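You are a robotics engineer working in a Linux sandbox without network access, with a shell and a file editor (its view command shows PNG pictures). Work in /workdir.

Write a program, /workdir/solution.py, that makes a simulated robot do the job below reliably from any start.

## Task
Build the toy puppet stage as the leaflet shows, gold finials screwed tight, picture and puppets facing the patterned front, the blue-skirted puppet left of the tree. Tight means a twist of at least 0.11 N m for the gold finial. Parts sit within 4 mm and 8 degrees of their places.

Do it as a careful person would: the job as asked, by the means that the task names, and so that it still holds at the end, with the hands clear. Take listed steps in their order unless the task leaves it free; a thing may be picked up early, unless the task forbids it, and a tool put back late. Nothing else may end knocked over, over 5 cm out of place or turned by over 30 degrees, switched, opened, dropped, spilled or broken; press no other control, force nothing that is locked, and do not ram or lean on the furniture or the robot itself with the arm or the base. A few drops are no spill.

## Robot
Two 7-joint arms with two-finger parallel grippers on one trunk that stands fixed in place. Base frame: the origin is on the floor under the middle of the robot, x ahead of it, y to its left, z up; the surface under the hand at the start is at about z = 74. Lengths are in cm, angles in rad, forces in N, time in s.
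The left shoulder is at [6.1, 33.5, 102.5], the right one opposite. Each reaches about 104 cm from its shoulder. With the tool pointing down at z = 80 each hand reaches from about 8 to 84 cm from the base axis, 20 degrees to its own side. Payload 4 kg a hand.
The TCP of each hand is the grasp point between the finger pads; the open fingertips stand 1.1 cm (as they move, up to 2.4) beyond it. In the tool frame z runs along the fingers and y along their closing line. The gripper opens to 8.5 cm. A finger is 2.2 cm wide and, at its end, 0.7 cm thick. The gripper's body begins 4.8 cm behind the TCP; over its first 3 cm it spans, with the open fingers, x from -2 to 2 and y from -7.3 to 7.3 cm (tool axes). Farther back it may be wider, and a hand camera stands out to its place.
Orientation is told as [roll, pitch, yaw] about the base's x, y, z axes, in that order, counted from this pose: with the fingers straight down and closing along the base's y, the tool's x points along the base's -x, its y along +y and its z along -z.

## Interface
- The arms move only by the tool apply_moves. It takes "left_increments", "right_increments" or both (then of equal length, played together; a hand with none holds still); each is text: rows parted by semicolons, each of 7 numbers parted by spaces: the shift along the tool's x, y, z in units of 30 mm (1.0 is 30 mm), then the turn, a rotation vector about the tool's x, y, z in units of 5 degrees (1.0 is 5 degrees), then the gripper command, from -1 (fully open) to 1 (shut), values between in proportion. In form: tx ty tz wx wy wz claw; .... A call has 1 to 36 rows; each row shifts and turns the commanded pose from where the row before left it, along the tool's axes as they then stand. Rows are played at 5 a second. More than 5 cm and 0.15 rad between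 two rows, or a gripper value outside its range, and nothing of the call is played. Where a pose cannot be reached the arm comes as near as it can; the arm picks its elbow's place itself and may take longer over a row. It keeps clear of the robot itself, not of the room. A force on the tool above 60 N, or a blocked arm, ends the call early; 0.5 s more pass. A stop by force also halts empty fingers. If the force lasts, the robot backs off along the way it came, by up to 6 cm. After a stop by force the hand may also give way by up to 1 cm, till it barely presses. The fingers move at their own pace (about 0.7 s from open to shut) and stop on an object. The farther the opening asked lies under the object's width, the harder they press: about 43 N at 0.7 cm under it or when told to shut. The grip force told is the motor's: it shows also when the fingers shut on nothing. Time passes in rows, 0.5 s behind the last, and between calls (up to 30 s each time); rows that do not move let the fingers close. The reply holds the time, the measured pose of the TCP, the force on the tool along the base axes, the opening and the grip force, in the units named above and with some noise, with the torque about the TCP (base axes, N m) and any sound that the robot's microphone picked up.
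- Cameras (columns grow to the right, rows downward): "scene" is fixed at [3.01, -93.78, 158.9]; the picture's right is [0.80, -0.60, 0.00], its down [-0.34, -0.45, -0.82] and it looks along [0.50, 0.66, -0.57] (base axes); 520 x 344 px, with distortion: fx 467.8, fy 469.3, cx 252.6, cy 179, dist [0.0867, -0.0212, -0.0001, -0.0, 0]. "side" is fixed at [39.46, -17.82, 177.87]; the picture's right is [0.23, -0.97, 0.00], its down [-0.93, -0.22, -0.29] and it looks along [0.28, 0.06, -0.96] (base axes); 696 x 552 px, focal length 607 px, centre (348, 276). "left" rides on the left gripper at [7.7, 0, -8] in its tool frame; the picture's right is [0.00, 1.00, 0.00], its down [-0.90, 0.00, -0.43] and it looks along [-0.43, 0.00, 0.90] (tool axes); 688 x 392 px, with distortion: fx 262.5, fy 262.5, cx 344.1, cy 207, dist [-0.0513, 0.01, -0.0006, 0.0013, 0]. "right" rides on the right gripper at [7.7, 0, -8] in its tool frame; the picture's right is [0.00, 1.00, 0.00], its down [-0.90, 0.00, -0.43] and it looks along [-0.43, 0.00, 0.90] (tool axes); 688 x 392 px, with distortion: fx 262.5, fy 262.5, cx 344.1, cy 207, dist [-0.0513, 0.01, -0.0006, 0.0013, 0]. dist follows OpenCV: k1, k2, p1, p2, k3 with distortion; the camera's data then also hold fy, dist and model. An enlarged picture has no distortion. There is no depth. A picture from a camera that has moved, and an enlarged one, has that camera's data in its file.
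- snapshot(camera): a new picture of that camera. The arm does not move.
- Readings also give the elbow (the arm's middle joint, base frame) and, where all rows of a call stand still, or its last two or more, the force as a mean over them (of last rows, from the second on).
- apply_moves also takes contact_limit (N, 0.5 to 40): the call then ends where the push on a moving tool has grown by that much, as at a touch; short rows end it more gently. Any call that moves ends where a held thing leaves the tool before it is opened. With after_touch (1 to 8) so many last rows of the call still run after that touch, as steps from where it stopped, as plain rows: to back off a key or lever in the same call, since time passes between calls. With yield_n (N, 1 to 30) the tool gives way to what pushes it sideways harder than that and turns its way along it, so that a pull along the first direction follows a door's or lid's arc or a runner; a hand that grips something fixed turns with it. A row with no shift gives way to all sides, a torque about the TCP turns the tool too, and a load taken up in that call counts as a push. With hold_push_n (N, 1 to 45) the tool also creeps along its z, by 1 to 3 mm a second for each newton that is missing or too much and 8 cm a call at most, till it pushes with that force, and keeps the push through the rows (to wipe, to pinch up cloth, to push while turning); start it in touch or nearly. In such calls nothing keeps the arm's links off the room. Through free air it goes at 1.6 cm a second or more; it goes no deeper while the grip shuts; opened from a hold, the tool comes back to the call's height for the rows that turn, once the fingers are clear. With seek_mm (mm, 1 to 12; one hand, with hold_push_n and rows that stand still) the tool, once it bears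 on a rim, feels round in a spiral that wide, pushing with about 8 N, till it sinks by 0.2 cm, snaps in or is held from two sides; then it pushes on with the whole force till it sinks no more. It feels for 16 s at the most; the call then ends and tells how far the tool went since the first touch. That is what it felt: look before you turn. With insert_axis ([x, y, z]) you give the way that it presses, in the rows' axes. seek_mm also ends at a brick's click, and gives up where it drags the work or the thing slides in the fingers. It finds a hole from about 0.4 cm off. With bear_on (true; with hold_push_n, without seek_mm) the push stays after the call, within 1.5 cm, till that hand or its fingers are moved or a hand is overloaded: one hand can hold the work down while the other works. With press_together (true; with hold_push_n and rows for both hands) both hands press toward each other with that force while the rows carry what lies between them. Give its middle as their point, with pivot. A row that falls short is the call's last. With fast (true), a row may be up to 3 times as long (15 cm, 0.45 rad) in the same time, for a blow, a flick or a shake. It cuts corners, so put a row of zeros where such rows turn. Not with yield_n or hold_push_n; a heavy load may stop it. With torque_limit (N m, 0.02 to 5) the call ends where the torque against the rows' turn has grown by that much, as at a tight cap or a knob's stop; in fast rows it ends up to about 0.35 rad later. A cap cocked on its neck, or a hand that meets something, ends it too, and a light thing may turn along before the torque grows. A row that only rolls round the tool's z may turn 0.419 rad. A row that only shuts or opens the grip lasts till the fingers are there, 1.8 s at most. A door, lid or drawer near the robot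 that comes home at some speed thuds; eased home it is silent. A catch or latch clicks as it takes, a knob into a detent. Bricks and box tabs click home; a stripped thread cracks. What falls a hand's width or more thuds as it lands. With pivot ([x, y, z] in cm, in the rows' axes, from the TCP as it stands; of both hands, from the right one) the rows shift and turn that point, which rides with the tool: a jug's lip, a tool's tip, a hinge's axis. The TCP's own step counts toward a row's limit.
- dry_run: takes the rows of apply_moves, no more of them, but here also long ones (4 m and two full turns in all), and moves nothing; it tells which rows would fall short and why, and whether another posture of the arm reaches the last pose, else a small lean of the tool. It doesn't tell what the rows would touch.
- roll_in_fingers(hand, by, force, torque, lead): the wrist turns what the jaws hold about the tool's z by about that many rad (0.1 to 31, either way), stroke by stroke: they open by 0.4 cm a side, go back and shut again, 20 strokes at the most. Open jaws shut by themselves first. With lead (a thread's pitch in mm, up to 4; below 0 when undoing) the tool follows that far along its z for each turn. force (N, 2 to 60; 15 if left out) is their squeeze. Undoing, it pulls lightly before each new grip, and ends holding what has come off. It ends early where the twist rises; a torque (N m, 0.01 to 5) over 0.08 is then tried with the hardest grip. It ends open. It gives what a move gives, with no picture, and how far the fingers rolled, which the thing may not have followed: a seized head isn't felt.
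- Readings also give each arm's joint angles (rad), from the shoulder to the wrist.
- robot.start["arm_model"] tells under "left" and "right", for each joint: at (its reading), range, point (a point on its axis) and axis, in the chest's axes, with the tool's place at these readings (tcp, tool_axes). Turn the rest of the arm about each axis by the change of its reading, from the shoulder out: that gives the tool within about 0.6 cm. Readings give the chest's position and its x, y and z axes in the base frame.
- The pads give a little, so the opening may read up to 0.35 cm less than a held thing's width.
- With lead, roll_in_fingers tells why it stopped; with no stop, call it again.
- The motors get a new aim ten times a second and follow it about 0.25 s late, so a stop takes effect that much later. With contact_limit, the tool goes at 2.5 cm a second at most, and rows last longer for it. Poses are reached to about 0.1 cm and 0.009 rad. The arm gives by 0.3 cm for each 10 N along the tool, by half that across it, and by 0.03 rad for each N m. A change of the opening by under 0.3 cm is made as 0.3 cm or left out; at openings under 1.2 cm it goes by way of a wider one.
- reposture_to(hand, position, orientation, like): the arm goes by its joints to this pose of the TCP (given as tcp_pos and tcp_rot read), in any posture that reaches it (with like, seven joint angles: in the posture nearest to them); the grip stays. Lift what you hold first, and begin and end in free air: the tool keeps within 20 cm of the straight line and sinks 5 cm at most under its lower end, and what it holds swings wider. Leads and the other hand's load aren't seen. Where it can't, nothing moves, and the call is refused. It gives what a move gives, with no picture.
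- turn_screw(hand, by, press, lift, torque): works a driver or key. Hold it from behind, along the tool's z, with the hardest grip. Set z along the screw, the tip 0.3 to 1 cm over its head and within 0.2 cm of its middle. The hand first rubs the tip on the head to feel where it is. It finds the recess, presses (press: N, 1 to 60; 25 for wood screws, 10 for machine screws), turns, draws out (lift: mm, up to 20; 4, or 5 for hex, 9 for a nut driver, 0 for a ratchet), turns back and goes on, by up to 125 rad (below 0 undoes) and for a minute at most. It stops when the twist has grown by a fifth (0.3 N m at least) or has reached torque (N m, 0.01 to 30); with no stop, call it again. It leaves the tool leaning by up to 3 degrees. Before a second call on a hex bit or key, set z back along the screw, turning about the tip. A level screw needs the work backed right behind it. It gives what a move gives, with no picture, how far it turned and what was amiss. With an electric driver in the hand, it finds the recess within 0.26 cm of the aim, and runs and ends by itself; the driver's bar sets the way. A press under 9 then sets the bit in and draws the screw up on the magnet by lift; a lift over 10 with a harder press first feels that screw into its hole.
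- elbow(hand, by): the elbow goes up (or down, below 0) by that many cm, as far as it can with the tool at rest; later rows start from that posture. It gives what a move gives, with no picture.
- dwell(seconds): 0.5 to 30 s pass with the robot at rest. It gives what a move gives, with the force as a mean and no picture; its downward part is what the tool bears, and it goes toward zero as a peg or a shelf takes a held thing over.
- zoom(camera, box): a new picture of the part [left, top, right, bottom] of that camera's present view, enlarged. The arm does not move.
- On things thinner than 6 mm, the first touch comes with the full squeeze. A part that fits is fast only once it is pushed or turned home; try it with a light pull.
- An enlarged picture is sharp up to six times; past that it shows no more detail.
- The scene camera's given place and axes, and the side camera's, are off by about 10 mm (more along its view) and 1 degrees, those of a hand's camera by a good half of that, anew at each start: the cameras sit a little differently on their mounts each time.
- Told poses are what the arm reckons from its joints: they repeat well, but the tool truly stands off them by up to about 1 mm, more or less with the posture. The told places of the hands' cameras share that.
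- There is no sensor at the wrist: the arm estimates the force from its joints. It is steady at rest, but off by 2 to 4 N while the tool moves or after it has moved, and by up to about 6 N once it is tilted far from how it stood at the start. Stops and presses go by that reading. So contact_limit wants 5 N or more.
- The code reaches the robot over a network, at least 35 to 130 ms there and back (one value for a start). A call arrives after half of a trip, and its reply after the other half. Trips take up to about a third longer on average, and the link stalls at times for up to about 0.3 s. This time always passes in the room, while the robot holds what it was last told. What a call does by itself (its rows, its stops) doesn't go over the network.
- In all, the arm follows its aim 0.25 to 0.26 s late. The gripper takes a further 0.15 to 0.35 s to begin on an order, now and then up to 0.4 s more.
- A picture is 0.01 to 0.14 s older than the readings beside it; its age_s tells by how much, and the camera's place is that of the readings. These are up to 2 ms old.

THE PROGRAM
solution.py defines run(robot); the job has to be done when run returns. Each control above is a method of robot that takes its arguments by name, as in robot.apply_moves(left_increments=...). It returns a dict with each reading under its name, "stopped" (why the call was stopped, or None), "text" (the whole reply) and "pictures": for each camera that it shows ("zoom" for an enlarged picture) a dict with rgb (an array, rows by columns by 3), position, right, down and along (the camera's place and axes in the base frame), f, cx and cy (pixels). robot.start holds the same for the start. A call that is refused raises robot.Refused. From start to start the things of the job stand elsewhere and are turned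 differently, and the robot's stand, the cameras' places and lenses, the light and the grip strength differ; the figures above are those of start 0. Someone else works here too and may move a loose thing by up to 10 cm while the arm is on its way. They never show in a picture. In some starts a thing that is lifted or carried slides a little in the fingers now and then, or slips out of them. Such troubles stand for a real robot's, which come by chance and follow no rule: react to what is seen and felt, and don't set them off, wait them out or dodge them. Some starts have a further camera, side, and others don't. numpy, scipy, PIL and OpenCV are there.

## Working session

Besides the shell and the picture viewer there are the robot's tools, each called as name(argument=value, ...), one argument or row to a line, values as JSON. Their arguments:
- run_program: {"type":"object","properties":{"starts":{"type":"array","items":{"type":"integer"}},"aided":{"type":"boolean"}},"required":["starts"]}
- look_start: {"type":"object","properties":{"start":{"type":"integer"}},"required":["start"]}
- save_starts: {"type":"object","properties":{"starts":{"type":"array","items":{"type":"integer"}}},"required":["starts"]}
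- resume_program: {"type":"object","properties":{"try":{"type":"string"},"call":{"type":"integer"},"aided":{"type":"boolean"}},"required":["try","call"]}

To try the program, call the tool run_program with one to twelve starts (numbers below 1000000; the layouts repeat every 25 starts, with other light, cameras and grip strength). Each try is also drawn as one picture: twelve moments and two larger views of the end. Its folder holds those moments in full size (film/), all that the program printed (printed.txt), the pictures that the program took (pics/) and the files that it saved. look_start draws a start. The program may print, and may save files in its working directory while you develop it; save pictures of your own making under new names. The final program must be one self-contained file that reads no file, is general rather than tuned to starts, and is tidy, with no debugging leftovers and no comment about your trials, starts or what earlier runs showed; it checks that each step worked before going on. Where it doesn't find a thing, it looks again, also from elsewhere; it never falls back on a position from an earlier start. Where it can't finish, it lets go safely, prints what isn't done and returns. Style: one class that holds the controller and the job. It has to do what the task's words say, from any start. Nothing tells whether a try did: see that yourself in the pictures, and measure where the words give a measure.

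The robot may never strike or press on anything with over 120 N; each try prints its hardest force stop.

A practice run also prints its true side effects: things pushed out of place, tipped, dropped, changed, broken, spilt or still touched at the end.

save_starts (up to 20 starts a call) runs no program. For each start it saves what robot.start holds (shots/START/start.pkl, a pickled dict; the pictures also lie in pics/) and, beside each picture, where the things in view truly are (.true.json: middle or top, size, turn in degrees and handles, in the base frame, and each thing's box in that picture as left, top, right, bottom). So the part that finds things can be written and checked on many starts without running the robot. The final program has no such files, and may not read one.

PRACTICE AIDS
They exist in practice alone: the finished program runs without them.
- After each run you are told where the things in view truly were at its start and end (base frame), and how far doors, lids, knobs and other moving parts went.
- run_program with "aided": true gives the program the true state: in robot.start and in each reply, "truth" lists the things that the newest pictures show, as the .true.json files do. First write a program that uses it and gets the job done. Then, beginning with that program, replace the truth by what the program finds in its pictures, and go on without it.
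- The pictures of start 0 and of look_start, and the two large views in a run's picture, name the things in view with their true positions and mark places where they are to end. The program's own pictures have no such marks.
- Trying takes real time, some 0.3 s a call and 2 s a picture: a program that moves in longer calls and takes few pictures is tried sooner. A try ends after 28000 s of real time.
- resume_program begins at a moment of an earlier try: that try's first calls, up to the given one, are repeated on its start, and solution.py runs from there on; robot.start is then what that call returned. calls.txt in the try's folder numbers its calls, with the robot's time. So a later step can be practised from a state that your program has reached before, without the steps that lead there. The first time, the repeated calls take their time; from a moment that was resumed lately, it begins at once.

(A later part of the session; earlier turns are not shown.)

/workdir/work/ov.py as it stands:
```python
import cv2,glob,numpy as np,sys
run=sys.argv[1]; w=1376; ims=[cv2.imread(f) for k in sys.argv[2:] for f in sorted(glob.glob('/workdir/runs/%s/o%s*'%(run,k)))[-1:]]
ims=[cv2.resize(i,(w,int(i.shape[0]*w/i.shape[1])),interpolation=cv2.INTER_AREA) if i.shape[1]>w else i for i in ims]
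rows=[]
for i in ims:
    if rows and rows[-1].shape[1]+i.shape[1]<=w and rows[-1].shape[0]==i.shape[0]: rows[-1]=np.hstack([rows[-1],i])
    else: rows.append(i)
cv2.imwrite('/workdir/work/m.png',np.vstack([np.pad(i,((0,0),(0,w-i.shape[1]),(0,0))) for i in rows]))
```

```bash
cd /workdir; for d in runs/026_*; do echo "== $d"; grep -E "TROUBLE|TRUTH|install|end:|Error|check [lr]" $d/log.txt | cut -c1-190; done
```

```text
== runs/026_start0
 41   45.7  install right post
 56   72.3    TRUTH green paint tin [96.6, -50.2, 76.5] -99.0 0
 83   92.3    TRUTH grooved stage post [69.6, -24.0, 84.4] 82.0 0
 86   92.3    fit/check right post: fit 0.77 seen 106 moved [-0.03 -0.03 -0.02] [ 0.2 -0.2 -1.2] err [ 0.06 -0.12 -0.04] yaw -2 tilt 0/0
 86   92.3   check left right post sunk [1.65]off (array([ 0.01, -0.02,  0.05]), array([ 0. , -0.2, -0.9]))
 86   92.3  install left post
129  146.5    TRUTH grooved stage post [73.7, 0.6, 84.4] -100.0 0
131  146.5    fit/check left post: fit 0.74 seen 96 moved [ 0.09  0.11 -0.06] [ 0.4 -0.5 -0.1] err [0.22 0.03 0.15] yaw 1 tilt 1/0
131  146.5   check left left post sunk [1.58]off (array([-0.15, -0.14,  0.12]), array([-0.5,  0.5,  0.1]))
131  146.5  install backdrop
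135  162.3    TRUTH yellow paint tin [93.1, -56.3, 76.5] -59.0 0
213  238.2    TRUTH painted backdrop [71.6, -11.7, 83.8] -99.0 0
217  238.2    fit/check right post: fit 0.75 seen 109 moved [-0.   -0.01 -0.  ] [-0.   0.1 -0.2] err [-0.   -0.22 -0.03] yaw -2 tilt 0/0
217  238.2    fit/check left post: fit 0.66 seen 143 moved [-0.01 -0.01  0.  ] [ 0.  -0.  -0.6] err [-0.01 -0.05 -0.07] yaw -1 tilt 0/0
217  238.2   check right backdrop sunk [15.01 15.04]off (array([-0.02, -0.07, -0.02]), array([ 0. , -0.2,  0.1]))
217  238.2  install gable
291  304.6    TRUTH carved gable [71.7, -11.8, 94.1] -99.0 0
296  304.6    fit/check right post: fit 0.78 seen 46 moved [-0.01 -0.01 -0.01] [ 0.2 -0.  -0.6] err [ 0.05 -0.14 -0.07] yaw -3 tilt 0/0
296  304.6    fit/check left post: fit 0.60 seen 51 moved [-0.01  0.03 -0.01] [-0.1  0.1  0.3] err [-0.   -0.17 -0.02] yaw 1 tilt 0/0
296  304.6   check right gable sunk [2.67 2.68]off (array([ 0.02, -0.01,  0.12]), array([0. , 1. , 0.2]))
296  304.6  install right finial
341  370.3    TRUTH gold finial [69.7, -24.2, 94.9] -41.0 0
344  370.3    fit/check right finial: fit 0.77 seen 34 moved [ 0.01  0.01 -0.03] [-0.5 -0.3 -2.5] err [-0.06 -0.1  -0.02] yaw 29 tilt 0/0
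344  370.3    fit/check right post: fit 0.66 seen 16 moved [0.   0.04 0.01] [-0.   0.1 -0. ] err [-0.05 -0.13 -0.11] yaw 0 tilt 1/0
344  370.3   check right right finial sunk [0.71]off (array([-0.06, -0.11,  0.48]), array([-0.1, -0.6, -0. ]))
408  589.8     TRUTH gold finial [69.6, -24.1, 94.4] -83.0 0
410  589.8     fit/check right finial: fit 0.69 seen 17 moved [-0.06  0.06  0.09] [ 0.2 -0.1 -0.3] err [ 0.04 -0.19  0.07] yaw -17 tilt 0/0
410  589.8     fit/check right post: fit 0.64 seen 10 moved [-0.03  0.11 -0.01] [-0.7  0.  -1.3] err [-0.06 -0.11 -0.03] yaw 3 tilt 0/0
410  589.8    check right right finial sunk [1.1]off (array([-0.07, -0.11,  0.09]), array([-0. , -0.4, -0. ]))
410  589.8  install left finial
414  595.5    TRUTH gold finial [56.9, 20.7, 75.5] -150.0 0
414  595.5  TROUBLE the left finial is not where it was spot<reach_for<pick<install<build
421  607.5  install left finial
538  704.3  TROUBLE the left finial would not go in enter<install<build
539  706.8  install left finial
643  772.5  TROUBLE the left finial would not go in enter<install<build
    self.install(self.parts[name])
  File "/workdir/work/stage.py", line 1760, in install
    raise RuntimeError(f"the {part.name} would not go in")
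RuntimeError: the left finial would not go in
643  772.5  end: cpu 64 s, real 1594 s, mem 207 MB
== runs/026_start1
 45   68.5  install right post
 59   95.4    TRUTH green paint tin [96.6, -50.2, 76.5] -99.0 0
 89  118.0    TRUTH grooved stage post [69.7, -24.0, 84.4] 80.0 0
 92  118.0    fit/check right post: fit 0.79 seen 105 moved [ 0.05 -0.04 -0.05] [ 0.2  0.2 -0.1] err [ 0.18 -0.08 -0.14] yaw 0 tilt 0/0
 92  118.0   check left right post sunk [1.69]off (array([0.07, 0.03, 0.01]), array([ 0. , -0. , -0.4]))
 92  118.0  install left post
139  175.9    TRUTH grooved stage post [73.6, 0.6, 84.4] -99.0 0
141  175.9    fit/check left post: fit 0.78 seen 117 moved [-0.02 -0.02 -0.02] [-0.2  0.3  0.8] err [0.16 0.07 0.02] yaw 1 tilt 0/0
141  175.9   check left left post sunk [1.59]off (array([0.02, 0.04, 0.11]), array([0.1, 0. , 0.9]))
141  175.9  install backdrop
394  361.7    TRUTH painted backdrop [71.7, -11.7, 83.8] -99.0 0
398  361.7    fit/check right post: fit 0.77 seen 97 moved [ 0.01 -0.    0.  ] [-0.   0.1 -0.4] err [ 0.04 -0.06 -0.  ] yaw -4 tilt 0/0
398  361.7    fit/check left post: fit 0.71 seen 156 moved [-0.08 -0.    0.  ] [-0.  -0.6 -0.4] err [ 0.06  0.   -0.1 ] yaw -0 tilt 0/0
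398  361.7   check right backdrop sunk [15.02 15.04]off (array([ 0.12, -0.02, -0.02]), array([-0. , -0.2, -0.2]))
398  361.7  install gable
471  433.0    TRUTH carved gable [71.7, -11.8, 94.1] -99.0 0
476  433.0    fit/check right post: fit 0.79 seen 43 moved [-0.02 -0.05 -0.  ] [ 0.2  0.1 -1.1] err [ 0.12 -0.12 -0.07] yaw -3 tilt 0/0
476  433.0    fit/check left post: fit 0.65 seen 35 moved [ 0.   -0.02 -0.02] [-0.1  0.1  0.4] err [ 0.05 -0.07 -0.06] yaw 1 tilt 1/0
476  433.0   check right gable sunk [2.66 2.67]off (array([-0.04,  0.01,  0.12]), array([-0.1,  1.1,  0.2]))
476  433.0  install right finial
513  485.6    TRUTH gold finial [69.6, -24.2, 94.9] 28.0 0
516  485.6    fit/check right finial: fit 0.79 seen 34 moved [-0.01 -0.18 -0.07] [ 0.   0.2 -0.9] err [ 0.06 -0.04 -0.07] yaw -38 tilt 0/0
516  485.6    fit/check right post: fit 0.74 seen 21 moved [-0.   -0.08 -0.01] [ 0.5 -0.   0.4] err [ 0.04 -0.11 -0.17] yaw -1 tilt 0/0
516  485.6   check right right finial sunk [0.61]off (array([-0.06,  0.11,  0.53]), array([-0.1, -0.2, -0. ]))
595  757.2     TRUTH gold finial [69.5, -24.2, 94.4] -10.0 0
597  757.2     fit/check right finial: fit 0.72 seen 17 moved [-0.11 -0.03  0.12] [-0.1  0.1 -1.1] err [ 0.11 -0.15  0.03] yaw 89 tilt 0/0
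597  757.2     fit/check right post: fit 0.71 seen 10 moved [-0.07 -0.01 -0.01] [ 0.2 -0.2 -1.4] err [ 0.01 -0.11 -0.2 ] yaw 2 tilt 0/0
597  757.2    check right right finial sunk [0.97]off (array([-0.11, -0.06,  0.17]), array([-0.5, -0.3, -0. ]))
597  757.2  install left finial
684  843.4    TRUTH gold finial [73.7, 0.7, 94.9] 41.0 0
687  843.4    fit/check left finial: fit 0.72 seen 33 moved [-0.01 -0.   -0.02] [0.5 0.5 0.9] err [ 0.05 -0.12 -0.  ] yaw 41 tilt 1/0
687  843.4    fit/check left post: fit 0.64 seen 16 moved [ 0.03  0.02 -0.03] [-0.2  0.2 -0.2] err [-0.01 -0.15 -0.22] yaw -1 tilt 0/0
687  843.4   check left left finial sunk [0.59]off (array([-0.07,  0.1 ,  0.58]), array([0.4, 0.3, 0. ]))
776 1053.6     fit/check left finial: fit 0.71 seen 16 moved [ 0.01 -0.04  0.04] [ 2.4  0.3 -0.4] err [ 0.14  0.01 -0.07] yaw -17 tilt 2/0
776 1053.6     fit/check left post: fit 0.61 seen 6 moved [0.01 0.09 0.  ] [-0.3  0.1 -1.8] err [ 0.1   0.1  -0.23] yaw 3 tilt 0/0
776 1053.6    check left left finial sunk [1.04]off (array([0.04, 0.12, 0.13]), array([ 2.4,  0.5, -0. ]))
776 1053.6  install right trestle
816 1105.0    TRUTH black trestle [62.2, -19.5, 77.6] -100.0 0
816 1105.0    TRUTH yellow paint tin [93.1, -56.3, 76.5] -59.0 0
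818 1105.0    fit/check right trestle: fit 0.68 seen 80 moved [-0.   -0.05 -0.08] [ 1.   0.8 -0.4] err [ 0.05 -0.08 -0.14] yaw 1 tilt 1/0
818 1105.0   check left right trestle sunk [1.79]off (array([-0.  ,  0.01, -0.09]), array([ 0.5,  0.2, -0.2]))
818 1105.0  install left trestle
859 1164.8    TRUTH black trestle [65.2, -1.3, 77.6] -101.0 0
861 1164.8    fit/check left trestle: fit 0.70 seen 81 moved [-0.04 -0.03 -0.06] [ 0.8  0.9 -1.4] err [ 0.12 -0.06 -0.16] yaw 0 tilt 1/0
861 1164.8   check left left trestle sunk [1.8]off (array([ 0.05,  0.09, -0.1 ]), array([ 1.1, -0.7, -1.3]))
861 1164.8  install trunk
934 1246.0    TRUTH green banana trunk [63.8, -10.5, 79.7] -99.0 0
939 1246.0    fit/check right trestle: fit 0.74 seen 69 moved [-0.01  0.   -0.03] [-0.  1.  1.] err [ 0.06 -0.17 -0.06] yaw -1 tilt 1/0
939 1246.0    fit/check left trestle: fit 0.73 seen 59 moved [-0.02 -0.01  0.  ] [ 0.1 -0.2 -0.3] err [ 0.07 -0.09 -0.02] yaw -0 tilt 0/0
939 1246.0   check right trunk sunk [2.25 2.25]off (array([ 0.06, -0.04,  0.01]), array([ 0.1, -0.3,  0. ]))
939 1246.0  install tree
979 1291.2    TRUTH leaf-shaped tree [63.8, -10.4, 84.9] -100.0 0
982 1291.2   check right tree sunk [1.77]off (array([0.16, 0.05, 0.02]), array([ 0. , -0.4,  0. ]))
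982 1291.2  install blue puppet
1026 1359.2    TRUTH blue-skirted little puppet [64.8, -4.8, 84.6] -99.0 0
1028 1359.2   check right blue puppet sunk [1.82]off (array([ 0.06, -0.11, -0.05]), array([-0.2, -0.9,  0. ]))
1028 1359.2  install red puppet
1068 1404.2    TRUTH red-faced little puppet [62.8, -16.1, 84.6] -101.0 0
1070 1404.2    fit/check red puppet: fit 0.65 seen 84 moved [-0.03 -0.   -0.01] [-0.1  0.2 -1.2] err [ 0.1  -0.1  -0.17] yaw 0 tilt 1/0
1070 1404.2   check right red puppet sunk [1.86]off (array([-0.06,  0.03, -0.1 ]), array([-0.1,  0.3, -1.3]))
1072 1412.0  end: cpu 106 s, real 2786 s, mem 237 MB
== runs/026_start2
 42   50.1  install right post
 57   78.6    TRUTH green paint tin [96.6, -50.2, 76.5] -99.0 0
 85  100.8    TRUTH grooved stage post [69.6, -24.0, 84.4] 82.0 0
 88  100.8    fit/check right post: fit 0.77 seen 106 moved [-0.02 -0.04 -0.02] [ 0.1 -0.  -1.4] err [ 0.07 -0.15 -0.01] yaw -3 tilt 0/0
 88  100.8   check left right post sunk [1.62]off (array([-0.01, -0.05,  0.08]), array([ 0. , -0.2, -1.6]))
 88  100.8  install left post
130  153.6    TRUTH grooved stage post [73.7, 0.6, 84.4] -100.0 0
132  153.6    fit/check left post: fit 0.75 seen 110 moved [-0.02 -0.   -0.03] [-0.3  0.   0.1] err [-0.04 -0.03  0.03] yaw 1 tilt 0/0
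132  153.6   check left left post sunk [1.62]off (array([-0.01,  0.  ,  0.08]), array([ 0.1,  0.2, -0. ]))
132  153.6  install backdrop
134  160.4    TRUTH yellow paint tin [93.1, -56.3, 76.5] -59.0 0
212  241.7    TRUTH painted backdrop [71.7, -11.8, 83.8] -99.0 0
216  241.7    fit/check right post: fit 0.75 seen 104 moved [-0.11  0.02 -0.  ] [-0.2 -0.5 -0.6] err [-0.1  -0.08 -0.02] yaw -5 tilt 0/0
216  241.7    fit/check left post: fit 0.70 seen 147 moved [-0.05  0.02 -0.  ] [-0.  -0.2 -0.6] err [-0.03 -0.07  0.01] yaw -0 tilt 0/0
216  241.7   check right backdrop sunk [15.02 15.02]off (array([ 0.1 , -0.06, -0.02]), array([ 0. , -0.3,  0.2]))
216  241.7  install gable
287  315.4    TRUTH carved gable [71.7, -11.8, 94.1] -99.0 0
292  315.4    fit/check right post: fit 0.77 seen 42 moved [-0.06 -0.01 -0.  ] [ 0.1  0.  -1. ] err [ 0.   -0.1  -0.07] yaw -3 tilt 0/0
292  315.4    fit/check left post: fit 0.70 seen 40 moved [-0.04  0.01 -0.02] [-0.1  0.  -0.2] err [ 0.   -0.03 -0.11] yaw -0 tilt 0/0
292  315.4   check right gable sunk [2.66 2.67]off (array([-0.03, -0.05,  0.13]), array([ 0. ,  0.7, -0.1]))
292  315.4  install right finial
309  347.5  TROUBLE the fingers did not close on the right finial pick<install<build
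310  352.4  install right finial
326  381.2  TROUBLE the fingers did not close on the right finial pick<install<build
327  386.2  install right finial
440  487.5    TRUTH gold finial [69.6, -24.1, 94.9] 24.0 0
443  487.5    fit/check right finial: fit 0.74 seen 33 moved [ 0.02 -0.22 -0.03] [-1.6  0.1  0. ] err [-0.01 -0.13 -0.  ] yaw -33 tilt 1/0
443  487.5    fit/check right post: fit 0.71 seen 14 moved [ 0.02 -0.09 -0.01] [ 0.5  0.  -0.4] err [ 0.02 -0.07 -0.08] yaw 0 tilt 1/0
443  487.5   check right right finial sunk [0.62]off (array([-0.05, -0.01,  0.55]), array([-1.8, -0.4,  0. ]))
507  693.0     fit/check right finial: fit 0.73 seen 34 moved [-0.   -0.05  0.05] [-0.2  0.  -0.4] err [-0.03 -0.17 -0.06] yaw -83 tilt 0/0
507  693.0     fit/check right post: fit 0.69 seen 23 moved [ 0.02 -0.06  0.  ] [ 0.4 -0.1 -2.2] err [-0.   -0.11 -0.18] yaw 3 tilt 0/0
507  693.0    check right right finial sunk [1.07]off (array([-0.07, -0.07,  0.09]), array([-0.5, -0.1, -0. ]))
507  693.0  install left finial
619  793.6  TROUBLE the left finial would not go in enter<install<build
620  796.5  install left finial
732  878.4  TROUBLE the left finial would not go in enter<install<build
733  881.3  install left finial
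836  951.3  TROUBLE the left finial would not go in enter<install<build
    self.install(self.parts[name])
  File "/workdir/work/stage.py", line 1760, in install
    raise RuntimeError(f"the {part.name} would not go in")
RuntimeError: the left finial would not go in
836  951.3  end: cpu 77 s, real 1916 s, mem 201 MB
== runs/026_start4
 41   44.8  install right post
 55   70.5    TRUTH green paint tin [96.6, -50.2, 76.5] -99.0 0
 84   91.6    TRUTH grooved stage post [69.7, -24.0, 84.4] 83.0 0
 87   91.6    fit/check right post: fit 0.73 seen 106 moved [-0.03 -0.07 -0.  ] [ 0.3  0.  -2.6] err [-0.07 -0.07  0.18] yaw -5 tilt 0/0
 87   91.6   check left right post sunk [1.6]off (array([ 0.01, -0.05,  0.1 ]), array([ 0. , -0.1, -2.7]))
 87   91.6  install left post
128  140.0    TRUTH grooved stage post [73.7, 0.6, 84.4] -100.0 0
130  140.0    fit/check left post: fit 0.73 seen 110 moved [-0.06 -0.06 -0.02] [ 0.1 -0.2  0.5] err [-0.08  0.03  0.2 ] yaw 1 tilt 0/0
130  140.0   check left left post sunk [1.6]off (array([0.02, 0.02, 0.1 ]), array([-0.1,  0.3,  0.7]))
130  140.0  install backdrop
132  147.0    TRUTH yellow paint tin [93.1, -56.3, 76.5] -59.0 0
278  262.4     TRUTH grooved stage post [74.2, 0.5, 84.5] -99.0 1
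285  267.7    TRUTH painted backdrop [71.9, -11.8, 83.8] -100.0 0
289  267.7    fit/check right post: fit 0.63 seen 116 moved [-0.13  0.16  0.  ] [-1.1 -0.9 -0.1] err [ 0.01 -0.07  0.12] yaw 4 tilt 0/0
289  267.7    fit/check left post: fit 0.73 seen 125 moved [-0.11  0.01 -0.01] [-0.1 -1.   0.2] err [0.04 0.01 0.17] yaw -1 tilt 0/0
289  267.7   check right backdrop sunk [15.01 15.  ]off (array([ 0.09, -0.16,  0.02]), array([-0.1, -0.3, -0.3]))
289  267.7  install gable
390  362.5    TRUTH carved gable [71.9, -11.8, 94.1] -100.0 0
395  362.5    fit/check right post: fit 0.70 seen 48 moved [ 0.    0.03 -0.01] [ 0.  -0.2  0.4] err [ 0.03 -0.12  0.07] yaw -4 tilt 1/0
395  362.5    fit/check left post: fit 0.59 seen 53 moved [ 0.03  0.06 -0.01] [-0.2  0.1  0.3] err [ 0.07 -0.08  0.15] yaw 0 tilt 1/0
395  362.5   check right gable sunk [2.67 2.72]off (array([-0.  ,  0.09,  0.09]), array([ 0.1, -0.2,  0.3]))
395  362.5  install right finial
449  418.5    TRUTH gold finial [69.8, -24.1, 94.9] 159.0 0
452  418.5    fit/check right finial: fit 0.71 seen 34 moved [ 0.05 -0.05 -0.07] [-0.1  0.1  0.5] err [-0.07 -0.01  0.1 ] yaw 12 tilt 0/0
452  418.5    fit/check right post: fit 0.59 seen 17 moved [ 0.03 -0.01  0.02] [ 0.3 -0.1  0. ] err [-0.04 -0.07  0.1 ] yaw 0 tilt 0/0
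452  418.5   check right right finial sunk [0.7]off (array([-0.01, -0.  ,  0.48]), array([0.1, 0. , 0. ]))
509  616.1     fit/check right finial: fit 0.63 seen 17 moved [-0.03  0.05  0.14] [-0.4 -0.4  0.5] err [-0.04  0.16  0.06] yaw -43 tilt 1/0
509  616.1     fit/check right post: fit 0.27 seen 1 moved [ 0.02 -0.03 -0.  ] [ 0.2 -0.1  0. ] err [ 0.04  0.08 -0.09] yaw 4 tilt 0/0
509  616.1    check right right finial sunk [1.05]off (array([-0.06, -0.04,  0.13]), array([-0.4, -0.5, -0. ]))
509  616.1  install left finial
< truncated lines 181-221 >
...8 -0.   -0.07] yaw 0 tilt 0/0
326  342.9   check right right finial sunk [0.56]off (array([-0.06, -0.04,  0.62]), array([0., 0., 0.]))
386  539.9     fit/check right finial: fit 0.78 seen 34 moved [-0.05 -0.06 -0.02] [-0.3  0.4  0.1] err [ 0.13 -0.06 -0.01] yaw 79 tilt 1/0
386  539.9     fit/check right post: fit 0.72 seen 15 moved [-0.1   0.01  0.  ] [ 0.2  0.3 -1.8] err [ 0.07  0.01 -0.14] yaw 2 tilt 0/0
386  539.9    check right right finial sunk [1.08]off (array([ 0.05, -0.19,  0.09]), array([-0.3,  0.1,  0. ]))
386  539.9  install left finial
502  631.9  TROUBLE the left finial would not go in enter<install<build
503  634.5  install left finial
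532  654.9    TRUTH gold finial [73.7, 0.6, 94.9] 16.0 0
532  654.9    TRUTH gold finial [69.7, -24.1, 94.4] -178.0 0
535  654.9    fit/check left finial: fit 0.72 seen 33 moved [ 0.    0.04 -0.03] [ 0.5 -0.1  1. ] err [ 0.06  0.04 -0.04] yaw 6 tilt 1/0
535  654.9    fit/check left post: fit 0.65 seen 10 moved [ 0.02 -0.04  0.02] [0.1 0.3 1.8] err [-0.06 -0.08 -0.17] yaw 6 tilt 1/0
535  654.9   check left left finial sunk [0.67]off (array([ 0.05, -0.02,  0.51]), array([ 1.2,  0.3, -0. ]))
649  925.6     TRUTH gold finial [73.8, 0.7, 94.4] -22.0 0
651  925.6     fit/check left finial: fit 0.68 seen 16 moved [0.11 0.07 0.02] [ 1.   0.3 -0.2] err [-0.02  0.14 -0.03] yaw -78 tilt 1/0
651  925.6     fit/check left post: fit 0.35 seen 4 moved [ 0.13 -0.01 -0.  ] [-0.1  0.   0.2] err [-0.15 -0.02 -0.08] yaw 9 tilt 1/0
656  929.6     fit/check left finial: fit 0.71 seen 33 moved [ 0.24  0.13 -0.62] [ 0.6  0.5 -0. ] err [ 0.13  0.17 -0.16] yaw -77 tilt 1/0
656  929.6     fit/check left post: fit 0.67 seen 10 moved [ 0.19  0.01 -0.05] [-0.1 -0.  -2.4] err [ 0.08  0.16 -0.09] yaw 1 tilt 0/0
656  929.6    check left left finial sunk [1.28]off (array([ 0.11,  0.05, -0.08]), array([0.8, 0.7, 0. ]))
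656  929.6  install right trestle
696  975.5    TRUTH black trestle [62.4, -19.5, 77.6] -100.0 0
698  975.5    fit/check right trestle: fit 0.69 seen 84 moved [ 0.01 -0.06 -0.11] [ 0.3 -0.5 -0.5] err [ 0.02  0.09 -0.14] yaw 0 tilt 1/0
698  975.5   check left right trestle sunk [1.75]off (array([ 0.02, -0.02, -0.05]), array([ 0.4,  0.2, -0.6]))
698  975.5  install left trestle
755 1033.5    TRUTH black trestle [65.4, -1.3, 77.6] -101.0 0
757 1033.5    fit/check left trestle: fit 0.63 seen 83 moved [-0.03 -0.03 -0.05] [ 0.5  0.5 -1.3] err [ 0.07  0.05 -0.09] yaw 1 tilt 1/0
757 1033.5   check left left trestle sunk [1.76]off (array([-0.  ,  0.07, -0.06]), array([ 0.7, -0. , -0.9]))
757 1033.5  install trunk
834 1121.3    TRUTH green banana trunk [63.9, -10.4, 79.7] -100.0 0
838 1121.3    fit/check right trestle: fit 0.68 seen 51 moved [ 0.02 -0.   -0.  ] [-0.5  1.   1.5] err [ 0.17 -0.05 -0.03] yaw -1 tilt 1/0
838 1121.3    fit/check left trestle: fit 0.74 seen 71 moved [ 0.02 -0.02  0.01] [ 0.1 -0.2  0. ] err [ 0.17 -0.06 -0.05] yaw -0 tilt 1/0
838 1121.3   check right trunk sunk [2.21 2.25]off (array([ 0.02, -0.02,  0.03]), array([ 0.1,  0.7, -0.4]))
838 1121.3  install tree
889 1164.5    TRUTH leaf-shaped tree [63.9, -10.3, 84.9] -100.0 0
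892 1164.5   check right tree sunk [1.77]off (array([ 0.12, -0.02,  0.07]), array([-0.2,  0.1, -0.5]))
892 1164.5  install blue puppet
935 1223.9    TRUTH blue-skirted little puppet [64.9, -4.8, 84.6] -100.0 0
937 1223.9   check right blue puppet sunk [1.77]off (array([-0.01, -0.08,  0.  ]), array([-0.2,  0.7, -0.7]))
937 1223.9  install red puppet
978 1272.0    TRUTH red-faced little puppet [63.0, -16.1, 84.6] -101.0 0
980 1272.0    fit/check red puppet: fit 0.63 seen 90 moved [ 0.01 -0.05 -0.01] [ 0.2  0.6 -1.4] err [ 0.    0.05 -0.05] yaw 0 tilt 1/0
980 1272.0   check right red puppet sunk [1.88]off (array([-0.03,  0.05, -0.07]), array([ 0.3,  0.7, -1.6]))
982 1280.3  end: cpu 89 s, real 2549 s, mem 219 MB
== runs/026_start6
 42   59.9  install right post
 57  101.0    TRUTH green paint tin [96.6, -50.2, 76.5] -99.0 0
 82  120.4    TRUTH grooved stage post [69.7, -24.0, 84.4] 82.0 0
 85  120.4    fit/check right post: fit 0.77 seen 105 moved [-0.02 -0.02 -0.02] [ 0.1 -0.3 -1.7] err [-0.29 -0.1   0.12] yaw -3 tilt 0/0
 85  120.4   check left right post sunk [1.63]off (array([-0.  , -0.01,  0.07]), array([-0. , -0.2, -1.8]))
 85  120.4  install left post
128  176.9    TRUTH grooved stage post [73.7, 0.6, 84.4] -100.0 0
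130  176.9    fit/check left post: fit 0.78 seen 111 moved [-0.01 -0.02 -0.03] [-0.   0.  -0.1] err [-0.11 -0.04  0.19] yaw 0 tilt 0/0
130  176.9   check left left post sunk [1.62]off (array([0.01, 0.01, 0.08]), array([ 0.1, -0. , -0.3]))
130  176.9  install backdrop
135  186.6    TRUTH yellow paint tin [93.1, -56.3, 76.5] -59.0 0
225  286.0    TRUTH painted backdrop [71.8, -11.7, 83.8] -99.0 0
230  286.0    fit/check right post: fit 0.78 seen 144 moved [-0.04  0.04  0.  ] [-0.3 -0.4  0.2] err [-0.19 -0.17  0.02] yaw -1 tilt 0/0
230  286.0    fit/check left post: fit 0.68 seen 134 moved [-0.02  0.01  0.01] [ 0.1 -0.3 -0.5] err [-0.22  0.03  0.05] yaw 1 tilt 0/0
230  286.0   check right backdrop sunk [15.04 15.04]off (array([ 0.1 , -0.01, -0.03]), array([ 0. ,  0. , -0.1]))
230  286.0  install gable
303  360.2    TRUTH carved gable [71.8, -11.8, 94.1] -99.0 0
308  360.2    fit/check right post: fit 0.79 seen 44 moved [-0.   -0.01  0.  ] [ 0.1 -0.  -0.3] err [-0.19 -0.22 -0.06] yaw -1 tilt 0/0
308  360.2    fit/check left post: fit 0.71 seen 42 moved [ 0.01  0.02 -0.01] [-0.2  0.1  0.4] err [-0.23 -0.05 -0.03] yaw 0 tilt 1/0
308  360.2   check right gable sunk [2.65 2.68]off (array([0.02, 0.04, 0.12]), array([ 0. ,  0.9, -0. ]))
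308  360.2  install right finial
346  415.9    TRUTH gold finial [69.7, -24.1, 94.9] -26.0 0
349  415.9    fit/check right finial: fit 0.78 seen 34 moved [ 0.05 -0.05 -0.14] [-0.   0.8  0.4] err [-0.08 -0.03  0.07] yaw 17 tilt 1/0
349  415.9    fit/check right post: fit 0.62 seen 14 moved [ 0.01 -0.05  0.01] [ 0.8 -0.1  0.2] err [-0.1  -0.1   0.04] yaw -0 tilt 0/0
349  415.9   check right right finial sunk [0.67]off (array([-0.11, -0.03,  0.5 ]), array([-0.7,  0.6, -0. ]))
419  639.8     fit/check right finial: fit 0.70 seen 17 moved [-0.07 -0.01  0.13] [-0.2 -0.1  0.3] err [-0.07 -0.01  0.15] yaw -34 tilt 0/0
419  639.8     fit/check right post: fit 0.66 seen 9 moved [-0.05  0.06  0.01] [ 0.  -0.2 -1.5] err [-0.16  0.07 -0.01] yaw 3 tilt 0/0
419  639.8    check right right finial sunk [1.04]off (array([-0.12, -0.22,  0.13]), array([-0.2, -0.5, -0. ]))
419  639.8  install left finial
456  686.6    TRUTH gold finial [73.8, 0.6, 94.9] -7.0 0
456  686.6    TRUTH gold finial [69.6, -24.1, 94.4] -65.0 0
459  686.6    fit/check left finial: fit 0.73 seen 33 moved [0.08 0.03 0.02] [0.  0.5 0.5] err [-0.13 -0.11  0.2 ] yaw 28 tilt 1/0
459  686.6    fit/check left post: fit 0.63 seen 16 moved [ 0.05 -0.01  0.01] [-0.2 -0.2  0.3] err [-0.27 -0.18  0.02] yaw 4 tilt 1/0
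459  686.6   check left left finial sunk [0.61]off (array([ 0.01, -0.07,  0.58]), array([ 0.6,  0.5, -0. ]))
531  856.2     fit/check left finial: fit 0.70 seen 16 moved [0.05 0.03 0.08] [ 0.5 -0.9  0.4] err [-0.04 -0.21  0.09] yaw 90 tilt 1/0
531  856.2     fit/check left post: fit 0.49 seen 4 moved [ 0.08  0.   -0.  ] [ 0.1  0.1 -1.5] err [-0.14 -0.36  0.02] yaw 6 tilt 1/0
531  856.2    check left left finial sunk [1.03]off (array([ 0.08, -0.02,  0.16]), array([ 0.8, -1.1, -0. ]))
531  856.2  install right trestle
568  904.8    TRUTH black trestle [62.3, -19.5, 77.6] -100.0 0
570  904.8    fit/check right trestle: fit 0.68 seen 78 moved [ 0.01 -0.05 -0.15] [ 0.1 -0.1 -0.2] err [-0.16 -0.02  0.  ] yaw 1 tilt 0/0
570  904.8   check left right trestle sunk [1.78]off (array([-0.01,  0.02, -0.08]), array([ 0.2,  0.3, -0.2]))
570  904.8  install left trestle
694 1046.7  TROUBLE the left trestle would not go in enter<install<build
696 1054.4  install left trestle
812 1167.8  TROUBLE the left trestle would not go in enter<install<build
814 1175.7  install left trestle
936 1299.7  TROUBLE the left trestle would not go in enter<install<build
    self.install(self.parts[name])
  File "/workdir/work/stage.py", line 1760, in install
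    raise RuntimeError(f"the {part.name} would not go in")
RuntimeError: the left trestle would not go in
936 1299.7  end: cpu 87 s, real 2476 s, mem 231 MB
== runs/026_start8
 44   63.7  install right post
 57   88.6    TRUTH green paint tin [96.6, -50.2, 76.5] -99.0 0
 85  108.5    TRUTH grooved stage post [69.6, -24.0, 84.4] 81.0 0
 88  108.5    fit/check right post: fit 0.79 seen 107 moved [-0.04 -0.07 -0.03] [ 0.4 -0.3 -1. ] err [-0.02 -0.09  0.1 ] yaw -2 tilt 0/0
 88  108.5   check left right post sunk [1.62]off (array([-0.01, -0.04,  0.08]), array([ 0.3, -0.1, -1.3]))
 88  108.5  install left post
130  158.1    TRUTH grooved stage post [73.7, 0.7, 84.4] -100.0 0
132  158.1    fit/check left post: fit 0.80 seen 111 moved [ 0.04  0.01 -0.04] [ 0.4 -0.2  0.8] err [0.   0.07 0.1 ] yaw 1 tilt 0/0
132  158.1   check left left post sunk [1.62]off (array([-0.05, -0.02,  0.08]), array([-0. ,  0.2,  0.8]))
132  158.1  install backdrop
272  275.8    TRUTH painted backdrop [71.7, -11.8, 83.8] -100.0 0
276  275.8    fit/check right post: fit 0.78 seen 91 moved [-0.03  0.01  0.  ] [-0.   0.1  0. ] err [-0.14 -0.    0.01] yaw -3 tilt 1/0
276  275.8    fit/check left post: fit 0.69 seen 147 moved [-0.03  0.02 -0.  ] [-0.  -0.2 -0.2] err [-0.12  0.08  0.08] yaw -0 tilt 0/0
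276  275.8   check right backdrop sunk [15.04 15.05]off (array([ 0.03, -0.07, -0.03]), array([-0. , -0.1, -0.3]))
276  275.8  install gable
370  359.7    TRUTH carved gable [71.7, -11.8, 94.1] -99.0 0
375  359.7    fit/check right post: fit 0.82 seen 45 moved [-0.01 -0.   -0.  ] [0.  0.1 0.1] err [-0.05 -0.01 -0.05] yaw -6 tilt 1/0
375  359.7    fit/check left post: fit 0.65 seen 52 moved [-0.01  0.04 -0.01] [-0.2  0.2  0.3] err [-0.03  0.1   0.06] yaw 1 tilt 0/0
375  359.7   check right gable sunk [2.69 2.68]off (array([-0.03,  0.05,  0.11]), array([-0.1,  0.9,  0.2]))
375  359.7  install right finial
483  451.3    TRUTH gold finial [69.7, -24.1, 94.9] -90.0 0
486  451.3    fit/check right finial: fit 0.77 seen 34 moved [-0.06 -0.07 -0.01] [1.  1.2 1.3] err [-0.07  0.05  0.09] yaw 82 tilt 1/0
486  451.3    fit/check right post: fit 0.67 seen 17 moved [-0.04 -0.04 -0.02] [ 0.1 -0.1  0.3] err [-0.1   0.02 -0.07] yaw 0 tilt 1/0
486  451.3   check right right finial sunk [0.54]off (array([-0.11,  0.06,  0.58]), array([ 0.2,  0.7, -0. ]))
596  827.9  TROUBLE the right finial does not get tight screw<install<build
597  832.6  install right finial
599  834.4    TRUTH gold finial [69.5, -24.1, 94.4] -133.0 0
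623  885.0     fit/check right finial: fit 0.70 seen 17 moved [ 0.09 -0.14  0.03] [-0.5 -0.7 -0.1] err [-0.09  0.03  0.08] yaw 36 tilt 1/0
623  885.0     fit/check right post: fit 0.65 seen 6 moved [ 0.01 -0.07  0.  ] [ 0.5  0.3 -2.4] err [-0.11  0.09 -0.09] yaw 2 tilt 0/0
623  885.0    check right right finial sunk [1.03]off (array([ 0.05, -0.12,  0.09]), array([-0.6, -1. , -0. ]))
623  885.0  install left finial
735  967.4  TROUBLE the left finial would not go in enter<install<build
736  969.8  install left finial
845 1035.1  TROUBLE the left finial would not go in enter<install<build
846 1037.5  install left finial
949 1097.2  TROUBLE the left finial would not go in enter<install<build
    self.install(self.parts[name])
  File "/workdir/work/stage.py", line 1760, in install
    raise RuntimeError(f"the {part.name} would not go in")
RuntimeError: the left finial would not go in
949 1097.2  end: cpu 82 s, real 2178 s, mem 235 MB
== runs/026_start9
 44   64.5  install right post
 58   91.2    TRUTH green paint tin [96.6, -50.2, 76.5] -99.0 0
 84  110.6    TRUTH grooved stage post [69.6, -24.0, 84.4] 81.0 0
 87  110.6    fit/check right post: fit 0.77 seen 106 moved [-0.03 -0.01 -0.04] [ 0.  -0.2 -0.8] err [ 0.15 -0.16 -0.06] yaw -1 tilt 0/0
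 87  110.6   check left right post sunk [1.67]off (array([-0.01,  0.02,  0.03]), array([ 0.1, -0.1, -0.7]))
 87  110.6  install left post
135  172.6    TRUTH grooved stage post [73.7, 0.7, 84.4] -100.0 0
137  172.6    fit/check left post: fit 0.76 seen 110 moved [ 0.02  0.02 -0.07] [0.1 0.2 0.7] err [-0.01 -0.14 -0.07] yaw 1 tilt 0/0
137  172.6   check left left post sunk [1.66]off (array([-0.02, -0.02,  0.04]), array([ 0. , -0. ,  0.7]))
137  172.6  install backdrop
142  178.5    TRUTH yellow paint tin [93.1, -56.3, 76.5] -59.0 0
250  288.1     TRUTH grooved stage post [73.9, 1.2, 84.5] -99.0 3
284  322.1     TRUTH grooved stage post [74.2, 0.6, 84.5] -99.0 3
395  430.3    TRUTH painted backdrop [71.8, -11.6, 83.8] -100.0 0
399  430.3    fit/check right post: fit 0.79 seen 80 moved [-0.07 -0.    0.  ] [-0.2 -0.2 -0.6] err [-0.13 -0.14 -0.03] yaw -4 tilt 1/0
399  430.3    fit/check left post: fit 0.67 seen 154 moved [-0.11 -0.09 -0.  ] [ 0.5 -0.8 -1.8] err [ 0.02 -0.07 -0.12] yaw -1 tilt 0/0
399  430.3   check right backdrop sunk [15.04 15.02]off (array([ 0.04,  0.11, -0.02]), array([-0. , -0.3,  0.1]))
399  430.3  install gable
469  507.2    TRUTH carved gable [71.7, -11.7, 94.1] -100.0 0
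473  507.2    fit/check right post: fit 0.78 seen 42 moved [-0.01 -0.02 -0.01] [ 0.1  0.1 -0.8] err [-0.11 -0.14 -0.03] yaw -3 tilt 0/0
473  507.2    fit/check left post: fit 0.57 seen 35 moved [-0.    0.   -0.01] [-0.1  0.1  0.4] err [-0.01 -0.17 -0.02] yaw 1 tilt 1/0
473  507.2   check right gable sunk [2.65 2.68]off (array([-0.08,  0.04,  0.12]), array([ 0.1,  1.4, -0. ]))
473  507.2  install right finial
517  566.8    TRUTH gold finial [69.6, -24.1, 94.9] -92.0 0
520  566.8    fit/check right finial: fit 0.77 seen 34 moved [-0.03 -0.05  0.  ] [-0.4  0.4  0.6] err [-0.09 -0.23  0.01] yaw 82 tilt 1/0
520  566.8    fit/check right post: fit 0.66 seen 17 moved [-0.03 -0.01  0.02] [ 0.2 -0.  -0.3] err [-0.09 -0.19  0.01] yaw 1 tilt 0/0
520  566.8   check right right finial sunk [0.7]off (array([ 0.05, -0.06,  0.49]), array([-0.5,  0.2, -0. ]))
577  784.5     TRUTH gold finial [69.6, -24.2, 94.4] -130.0 0
580  784.5     fit/check right finial: fit 0.77 seen 34 moved [ 0.04 -0.04 -0.04] [ 0.2 -0.6  3.3] err [-0.08 -0.15 -0.02] yaw 33 tilt 1/0
580  784.5     fit/check right post: fit 0.68 seen 17 moved [0.03 0.01 0.  ] [-0.3  0.2 -0.8] err [-0.12 -0.09  0.01] yaw 4 tilt 0/0
580  784.5    check right right finial sunk [1.23]off (array([ 0.13, -0.1 , -0.05]), array([ 0.3, -0.5,  0. ]))
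580  784.5  install left finial
589  800.8  TROUBLE the left hand has no clear way back park<unwind<travel<install<build
591  824.1  install left finial
692  906.6  TROUBLE the left finial would not go in enter<install<build
693  909.4  install left finial
798  977.6  TROUBLE the left finial would not go in enter<install<build
    self.install(self.parts[name])
  File "/workdir/work/stage.py", line 1760, in install
    raise RuntimeError(f"the {part.name} would not go in")
RuntimeError: the left finial would not go in
798  977.6  end: cpu 98 s, real 1924 s, mem 228 MB
```

```bash
cd /workdir && awk '$1>=421 && $1<=538' runs/026_start0/log.txt | grep -v "trial/\|floor:" | cut -c1-200 | sed 's/  */ /g' | head -70
```

```text
421 607.5 fit/search left finial: fit 0.71 seen 8 moved [ 0.12 0.08 -0. ] [ 0. -0. 0.3] err [ 0.02 0.02 -0.09] yaw 6 tilt 0/0
421 607.5 install left finial
421 607.5 pick left finial
421 607.5 choose_grip left finial left cost 3.9 at [0.9 0. 3. ] z [-0.5 0. -0.87] x [-0.9 0. 0.5]
423 612.5 guesses left finial 1.63 0.75 (56.9 20.6 -118)
423 612.5 fit/spot left finial: fit 0.71 seen 8 moved [-0. 0. 0.] [0. 0. 0.2] err [ 0.02 -0.07 -0.09] yaw -57 tilt 0/0
425 616.0 guesses left finial 1.68 0.76 (56.9 20.7 175)
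425 616.0 fit/spot left finial: fit 0.71 seen 8 moved [ 0. -0. -0.] [ 0. 0. -0.1] err [-0.01 -0.02 -0.1 ] yaw 55 tilt 0/0
435 634.8 set_jaws left 0.00 -> 2.55 [0.5, -1.0, 2.1]
442 645.8 fit/measure left finial: fit 0.70 seen 24 moved [-0.01 0.08 0.12] [ 0.4 -0.4 -0.1] err [ 0.03 -0.06 0.05] yaw 6 tilt 1/3
442 645.8 fit/measure left post: fit 0.71 seen 19 moved [ 0.08 0. -0.03] [ 0.2 -0.4 -1.1] err [-0.04 -0.04 -0.03] yaw -1 tilt 0/0
442 645.8 measure left left finial tips-mouths [[0.03, 0.02, 3.08]] part [ 4. 12.39 20.87] [ -0.3 -1.3 120. ] force [-1.6, -0.6, 0.1]
442 645.8 enter left left finial
449 650.7 fit/measure left finial: fit 0.69 seen 24 moved [-0.01 -0.03 -0.11] [ 0.5 -0.5 -0.1] err [ 0.12 -0.01 0.03] yaw 6 tilt 1/3
449 650.7 fit/measure left post: fit 0.74 seen 28 moved [-0.05 -0.08 -0.06] [ 0.1 -0.4 -1.1] err [-0.05 -0.07 -0.05] yaw -2 tilt 0/0
449 650.7 measure left left finial tips-mouths [[-0.05, -0.04, 0.38]] part [ 3.92 12.32 18.17] [ -0.5 -1.3 120. ] force [-0.6, -0.8, 0.8]
452 655.6 > apply_moves stopped in row 8 (left hand): touch [] ('left', [-0.5, -1.2, 1.5])
456 655.6 fit/measure left finial: fit 0.67 seen 24 moved [ 0.01 -0. 0.07] [ 0. -0.1 -0. ] err [0.08 0.03 0.06] yaw 5 tilt 1/3
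456 655.6 fit/measure left post: fit 0.73 seen 29 moved [ 0. -0.02 -0. ] [-0. -0. -0.6] err [-0.05 -0.08 -0.05] yaw -2 tilt 0/0
456 655.6 measure left left finial tips-mouths [[0.01, 0.03, 0.12]] part [ 3.98 12.37 17.9 ] [ -0.7 -1.3 119.9] force [-0.5, -1.2, 1.5]
462 658.3 fit/measure left finial: fit 0.68 seen 24 moved [-0.03 0. 0.01] [ 0.1 -0.4 -0.1] err [0.06 0.01 0.04] yaw 5 tilt 0/2
462 658.3 fit/measure left post: fit 0.71 seen 31 moved [-0.05 -0.04 -0.06] [ 0.1 -0.2 -1.1] err [-0.08 -0.07 -0.05] yaw -2 tilt 0/0
462 658.3 measure left left finial tips-mouths [[-0.02, 0.0, 0.4]] part [ 3.98 12.35 18.19] [ -0.3 -1. 119.9] force [-0.2, -1.4, -0.2]
464 662.1 > apply_moves stopped in row 7 (left hand): touch [] ('left', [-1.3, 0.5, 1.9])
468 662.1 fit/measure left finial: fit 0.68 seen 24 moved [-0. 0.01 -0.03] [ 0.1 -0. -0. ] err [ 0.08 -0.05 0.06] yaw 5 tilt 1/2
468 662.1 fit/measure left post: fit 0.70 seen 31 moved [ 0. -0.03 -0. ] [-0. 0. -0.6] err [-0.07 -0.11 -0.16] yaw -2 tilt 0/0
468 662.1 measure left left finial tips-mouths [[-0.0, -0.02, 0.12]] part [ 4. 12.31 17.91] [ -0.6 -1.3 119.9] force [-1.3, 0.5, 1.9]
474 664.8 fit/measure left finial: fit 0.67 seen 24 moved [-0.01 -0.01 0.01] [ 0.6 -0.2 -0. ] err [0.09 0.01 0.02] yaw 6 tilt 1/2
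474 664.8 fit/measure left post: fit 0.70 seen 31 moved [-0.06 -0.05 -0.03] [ 0.2 -0.5 -0.9] err [-0.07 -0.08 -0.13] yaw -1 tilt 0/0
474 664.8 measure left left finial tips-mouths [[0.03, 0.04, 0.35]] part [ 4.04 12.39 18.14] [ -0.1 -1. 120.1] force [0.6, -1.0, 0.4]
480 672.2 > apply_moves stopped in row 6 (left hand): touch [] ('left', [-0.5, -0.6, 1.0])
484 672.2 fit/measure left finial: fit 0.67 seen 24 moved [0.01 0. 0.03] [ 0.3 0. -0. ] err [ 0.07 -0.04 -0.02] yaw 6 tilt 1/2
484 672.2 fit/measure left post: fit 0.72 seen 32 moved [-0.01 -0.02 -0.01] [ 0. -0.1 -0.4] err [-0.08 -0.11 -0.03] yaw -2 tilt 1/0
484 672.2 measure left left finial tips-mouths [[0.04, 0.02, 0.11]] part [ 4.03 12.36 17.9 ] [ 0.2 -1.3 120.1] force [-0.5, -0.6, 1.0]
490 674.9 fit/measure left finial: fit 0.68 seen 24 moved [-0. -0.03 -0.02] [-0.1 -0.2 -0. ] err [ 0.06 -0.04 -0.01] yaw 6 tilt 0/2
490 674.9 fit/measure left post: fit 0.71 seen 32 moved [-0.02 -0.04 -0.03] [ 0.2 -0.5 -1. ] err [-0.07 -0.1 -0.12] yaw -2 tilt 1/0
490 674.9 measure left left finial tips-mouths [[0.01, 0.0, 0.31]] part [ 4.02 12.34 18.11] [ -0.1 -0.7 120.1] force [-0.9, -1.7, 0.1]
495 681.9 > apply_moves stopped in row 8 (left hand): touch [] ('left', [-1.5, -1.5, 0.4])
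499 681.9 fit/measure left finial: fit 0.68 seen 24 moved [ 0.01 -0.02 -0.02] [ 0.1 -0. -0. ] err [ 0.06 -0.04 -0.02] yaw 6 tilt 0/2
499 681.9 fit/measure left post: fit 0.73 seen 31 moved [ 0. -0. -0.01] [-0.1 0.3 -0.8] err [-0.07 -0.1 -0.13] yaw -2 tilt 0/0
499 681.9 measure left left finial tips-mouths [[-0.12, -0.05, 0.11]] part [ 3.91 12.32 17.9 ] [ -0.7 -0.8 120.1] force [-1.5, -1.5, 0.4]
505 684.6 fit/measure left finial: fit 0.68 seen 24 moved [-0.01 0.02 0.03] [-0.3 -0.2 -0. ] err [ 0.08 -0.03 0.02] yaw 5 tilt 0/2
505 684.6 fit/measure left post: fit 0.73 seen 32 moved [-0.03 -0.02 -0.02] [ 0.1 -0.5 -1.1] err [-0.05 -0.09 -0.01] yaw -2 tilt 1/0
505 684.6 measure left left finial tips-mouths [[0.03, -0.03, 0.44]] part [ 4.05 12.35 18.23] [ -0.4 0.1 120. ] force [-1.0, -1.3, 0.4]
507 688.3 > apply_moves stopped in row 7 (left hand): touch [] ('left', [-1.3, -0.9, 1.4])
511 688.3 fit/measure left finial: fit 0.68 seen 24 moved [ 0.01 0.01 -0.02] [ 0.3 0.1 -0. ] err [ 0.01 -0.01 -0.02] yaw 6 tilt 0/2
511 688.3 fit/measure left post: fit 0.72 seen 31 moved [ 0. -0.02 -0.01] [ 0. 0. -0.6] err [-0.05 -0.11 -0.12] yaw -2 tilt 1/0
511 688.3 measure left left finial tips-mouths [[0.03, 0.12, 0.1]] part [ 4.05 12.48 17.89] [ -0.5 -0.2 120.1] force [-1.3, -0.9, 1.4]
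517 691.0 fit/measure left finial: fit 0.67 seen 25 moved [-0. -0. 0.01] [ 0.1 -0.1 -0.1] err [ 0.04 0.01 -0.01] yaw 5 tilt 0/1
517 691.0 fit/measure left post: fit 0.72 seen 32 moved [-0.05 -0.02 -0.03] [ 0.1 -0.5 -0.9] err [-0.07 -0.09 -0.02] yaw -2 tilt 1/0
517 691.0 measure left left finial tips-mouths [[-0.01, 0.02, 0.41]] part [ 4.02 12.4 18.2 ] [ 0.2 -0.2 120. ] force [-1.8, -0.4, 0.3]
522 697.8 > apply_moves stopped in row 7 (left hand): touch [] ('left', [-1.0, -0.8, 2.9])
526 697.8 fit/measure left finial: fit 0.68 seen 24 moved [-0. 0.01 0.01] [ 0. -0. -0.] err [ 0.03 0.01 -0.02] yaw 6 tilt 0/2
526 697.8 fit/measure left post: fit 0.71 seen 32 moved [ 0.02 0.03 -0. ] [-0.2 0. -0.8] err [-0.05 -0.15 -0.12] yaw -2 tilt 1/0
526 697.8 measure left left finial tips-mouths [[-0.02, -0.06, 0.1]] part [ 4. 12.4 17.89] [ -0.2 -0.3 120.1] force [-1.0, -0.8, 2.9]
532 700.5 fit/measure left finial: fit 0.67 seen 24 moved [-0.02 -0.01 0.03] [ 0.3 0.1 -0. ] err [ 0.05 -0.04 0.02] yaw 5 tilt 1/1
532 700.5 fit/measure left post: fit 0.72 seen 31 moved [-0.04 0.01 -0. ] [-0.1 -0.5 -1.1] err [-0.06 -0.16 -0.1 ] yaw -2 tilt 0/0
532 700.5 measure left left finial tips-mouths [[-0.0, 0.01, 0.31]] part [ 4.03 12.47 18.11] [ 0.2 -1.1 119.6] force [-2.6, -1.7, -0.3]
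534 704.3 > apply_moves stopped in row 7 (left hand): touch [] ('left', [-1.0, -2.0, 2.1])
538 704.3 fit/measure left finial: fit 0.68 seen 25 moved [ 0.01 0.02 -0.02] [-0.1 -0.1 0. ] err [-0. -0.01 0.01] yaw 6 tilt 0/2
538 704.3 fit/measure left post: fit 0.70 seen 32 moved [ 0. -0.03 -0.01] [ 0.2 0. -0.6] err [-0.06 -0.09 -0.1 ] yaw -2 tilt 1/0
538 704.3 measure left left finial tips-mouths [[0.04, 0.0, 0.11]] part [ 4.08 12.39 17.9 ] [ -0.1 0.1 120.1] force [-1.0, -2.0, 2.1]
538 704.3 TROUBLE the left finial would not go in enter<install<build
538 704.3 recover left finial
```

```bash
cd /workdir && ls runs/026_start0 | grep "^o4[3-7]"; python work/ov.py 026_start0 44 46
```

```text
o442_measure_left_finial.jpg
o449_measure_left_finial.jpg
o456_measure_left_finial.jpg
o462_measure_left_finial.jpg
o468_measure_left_finial.jpg
o474_measure_left_finial.jpg
```

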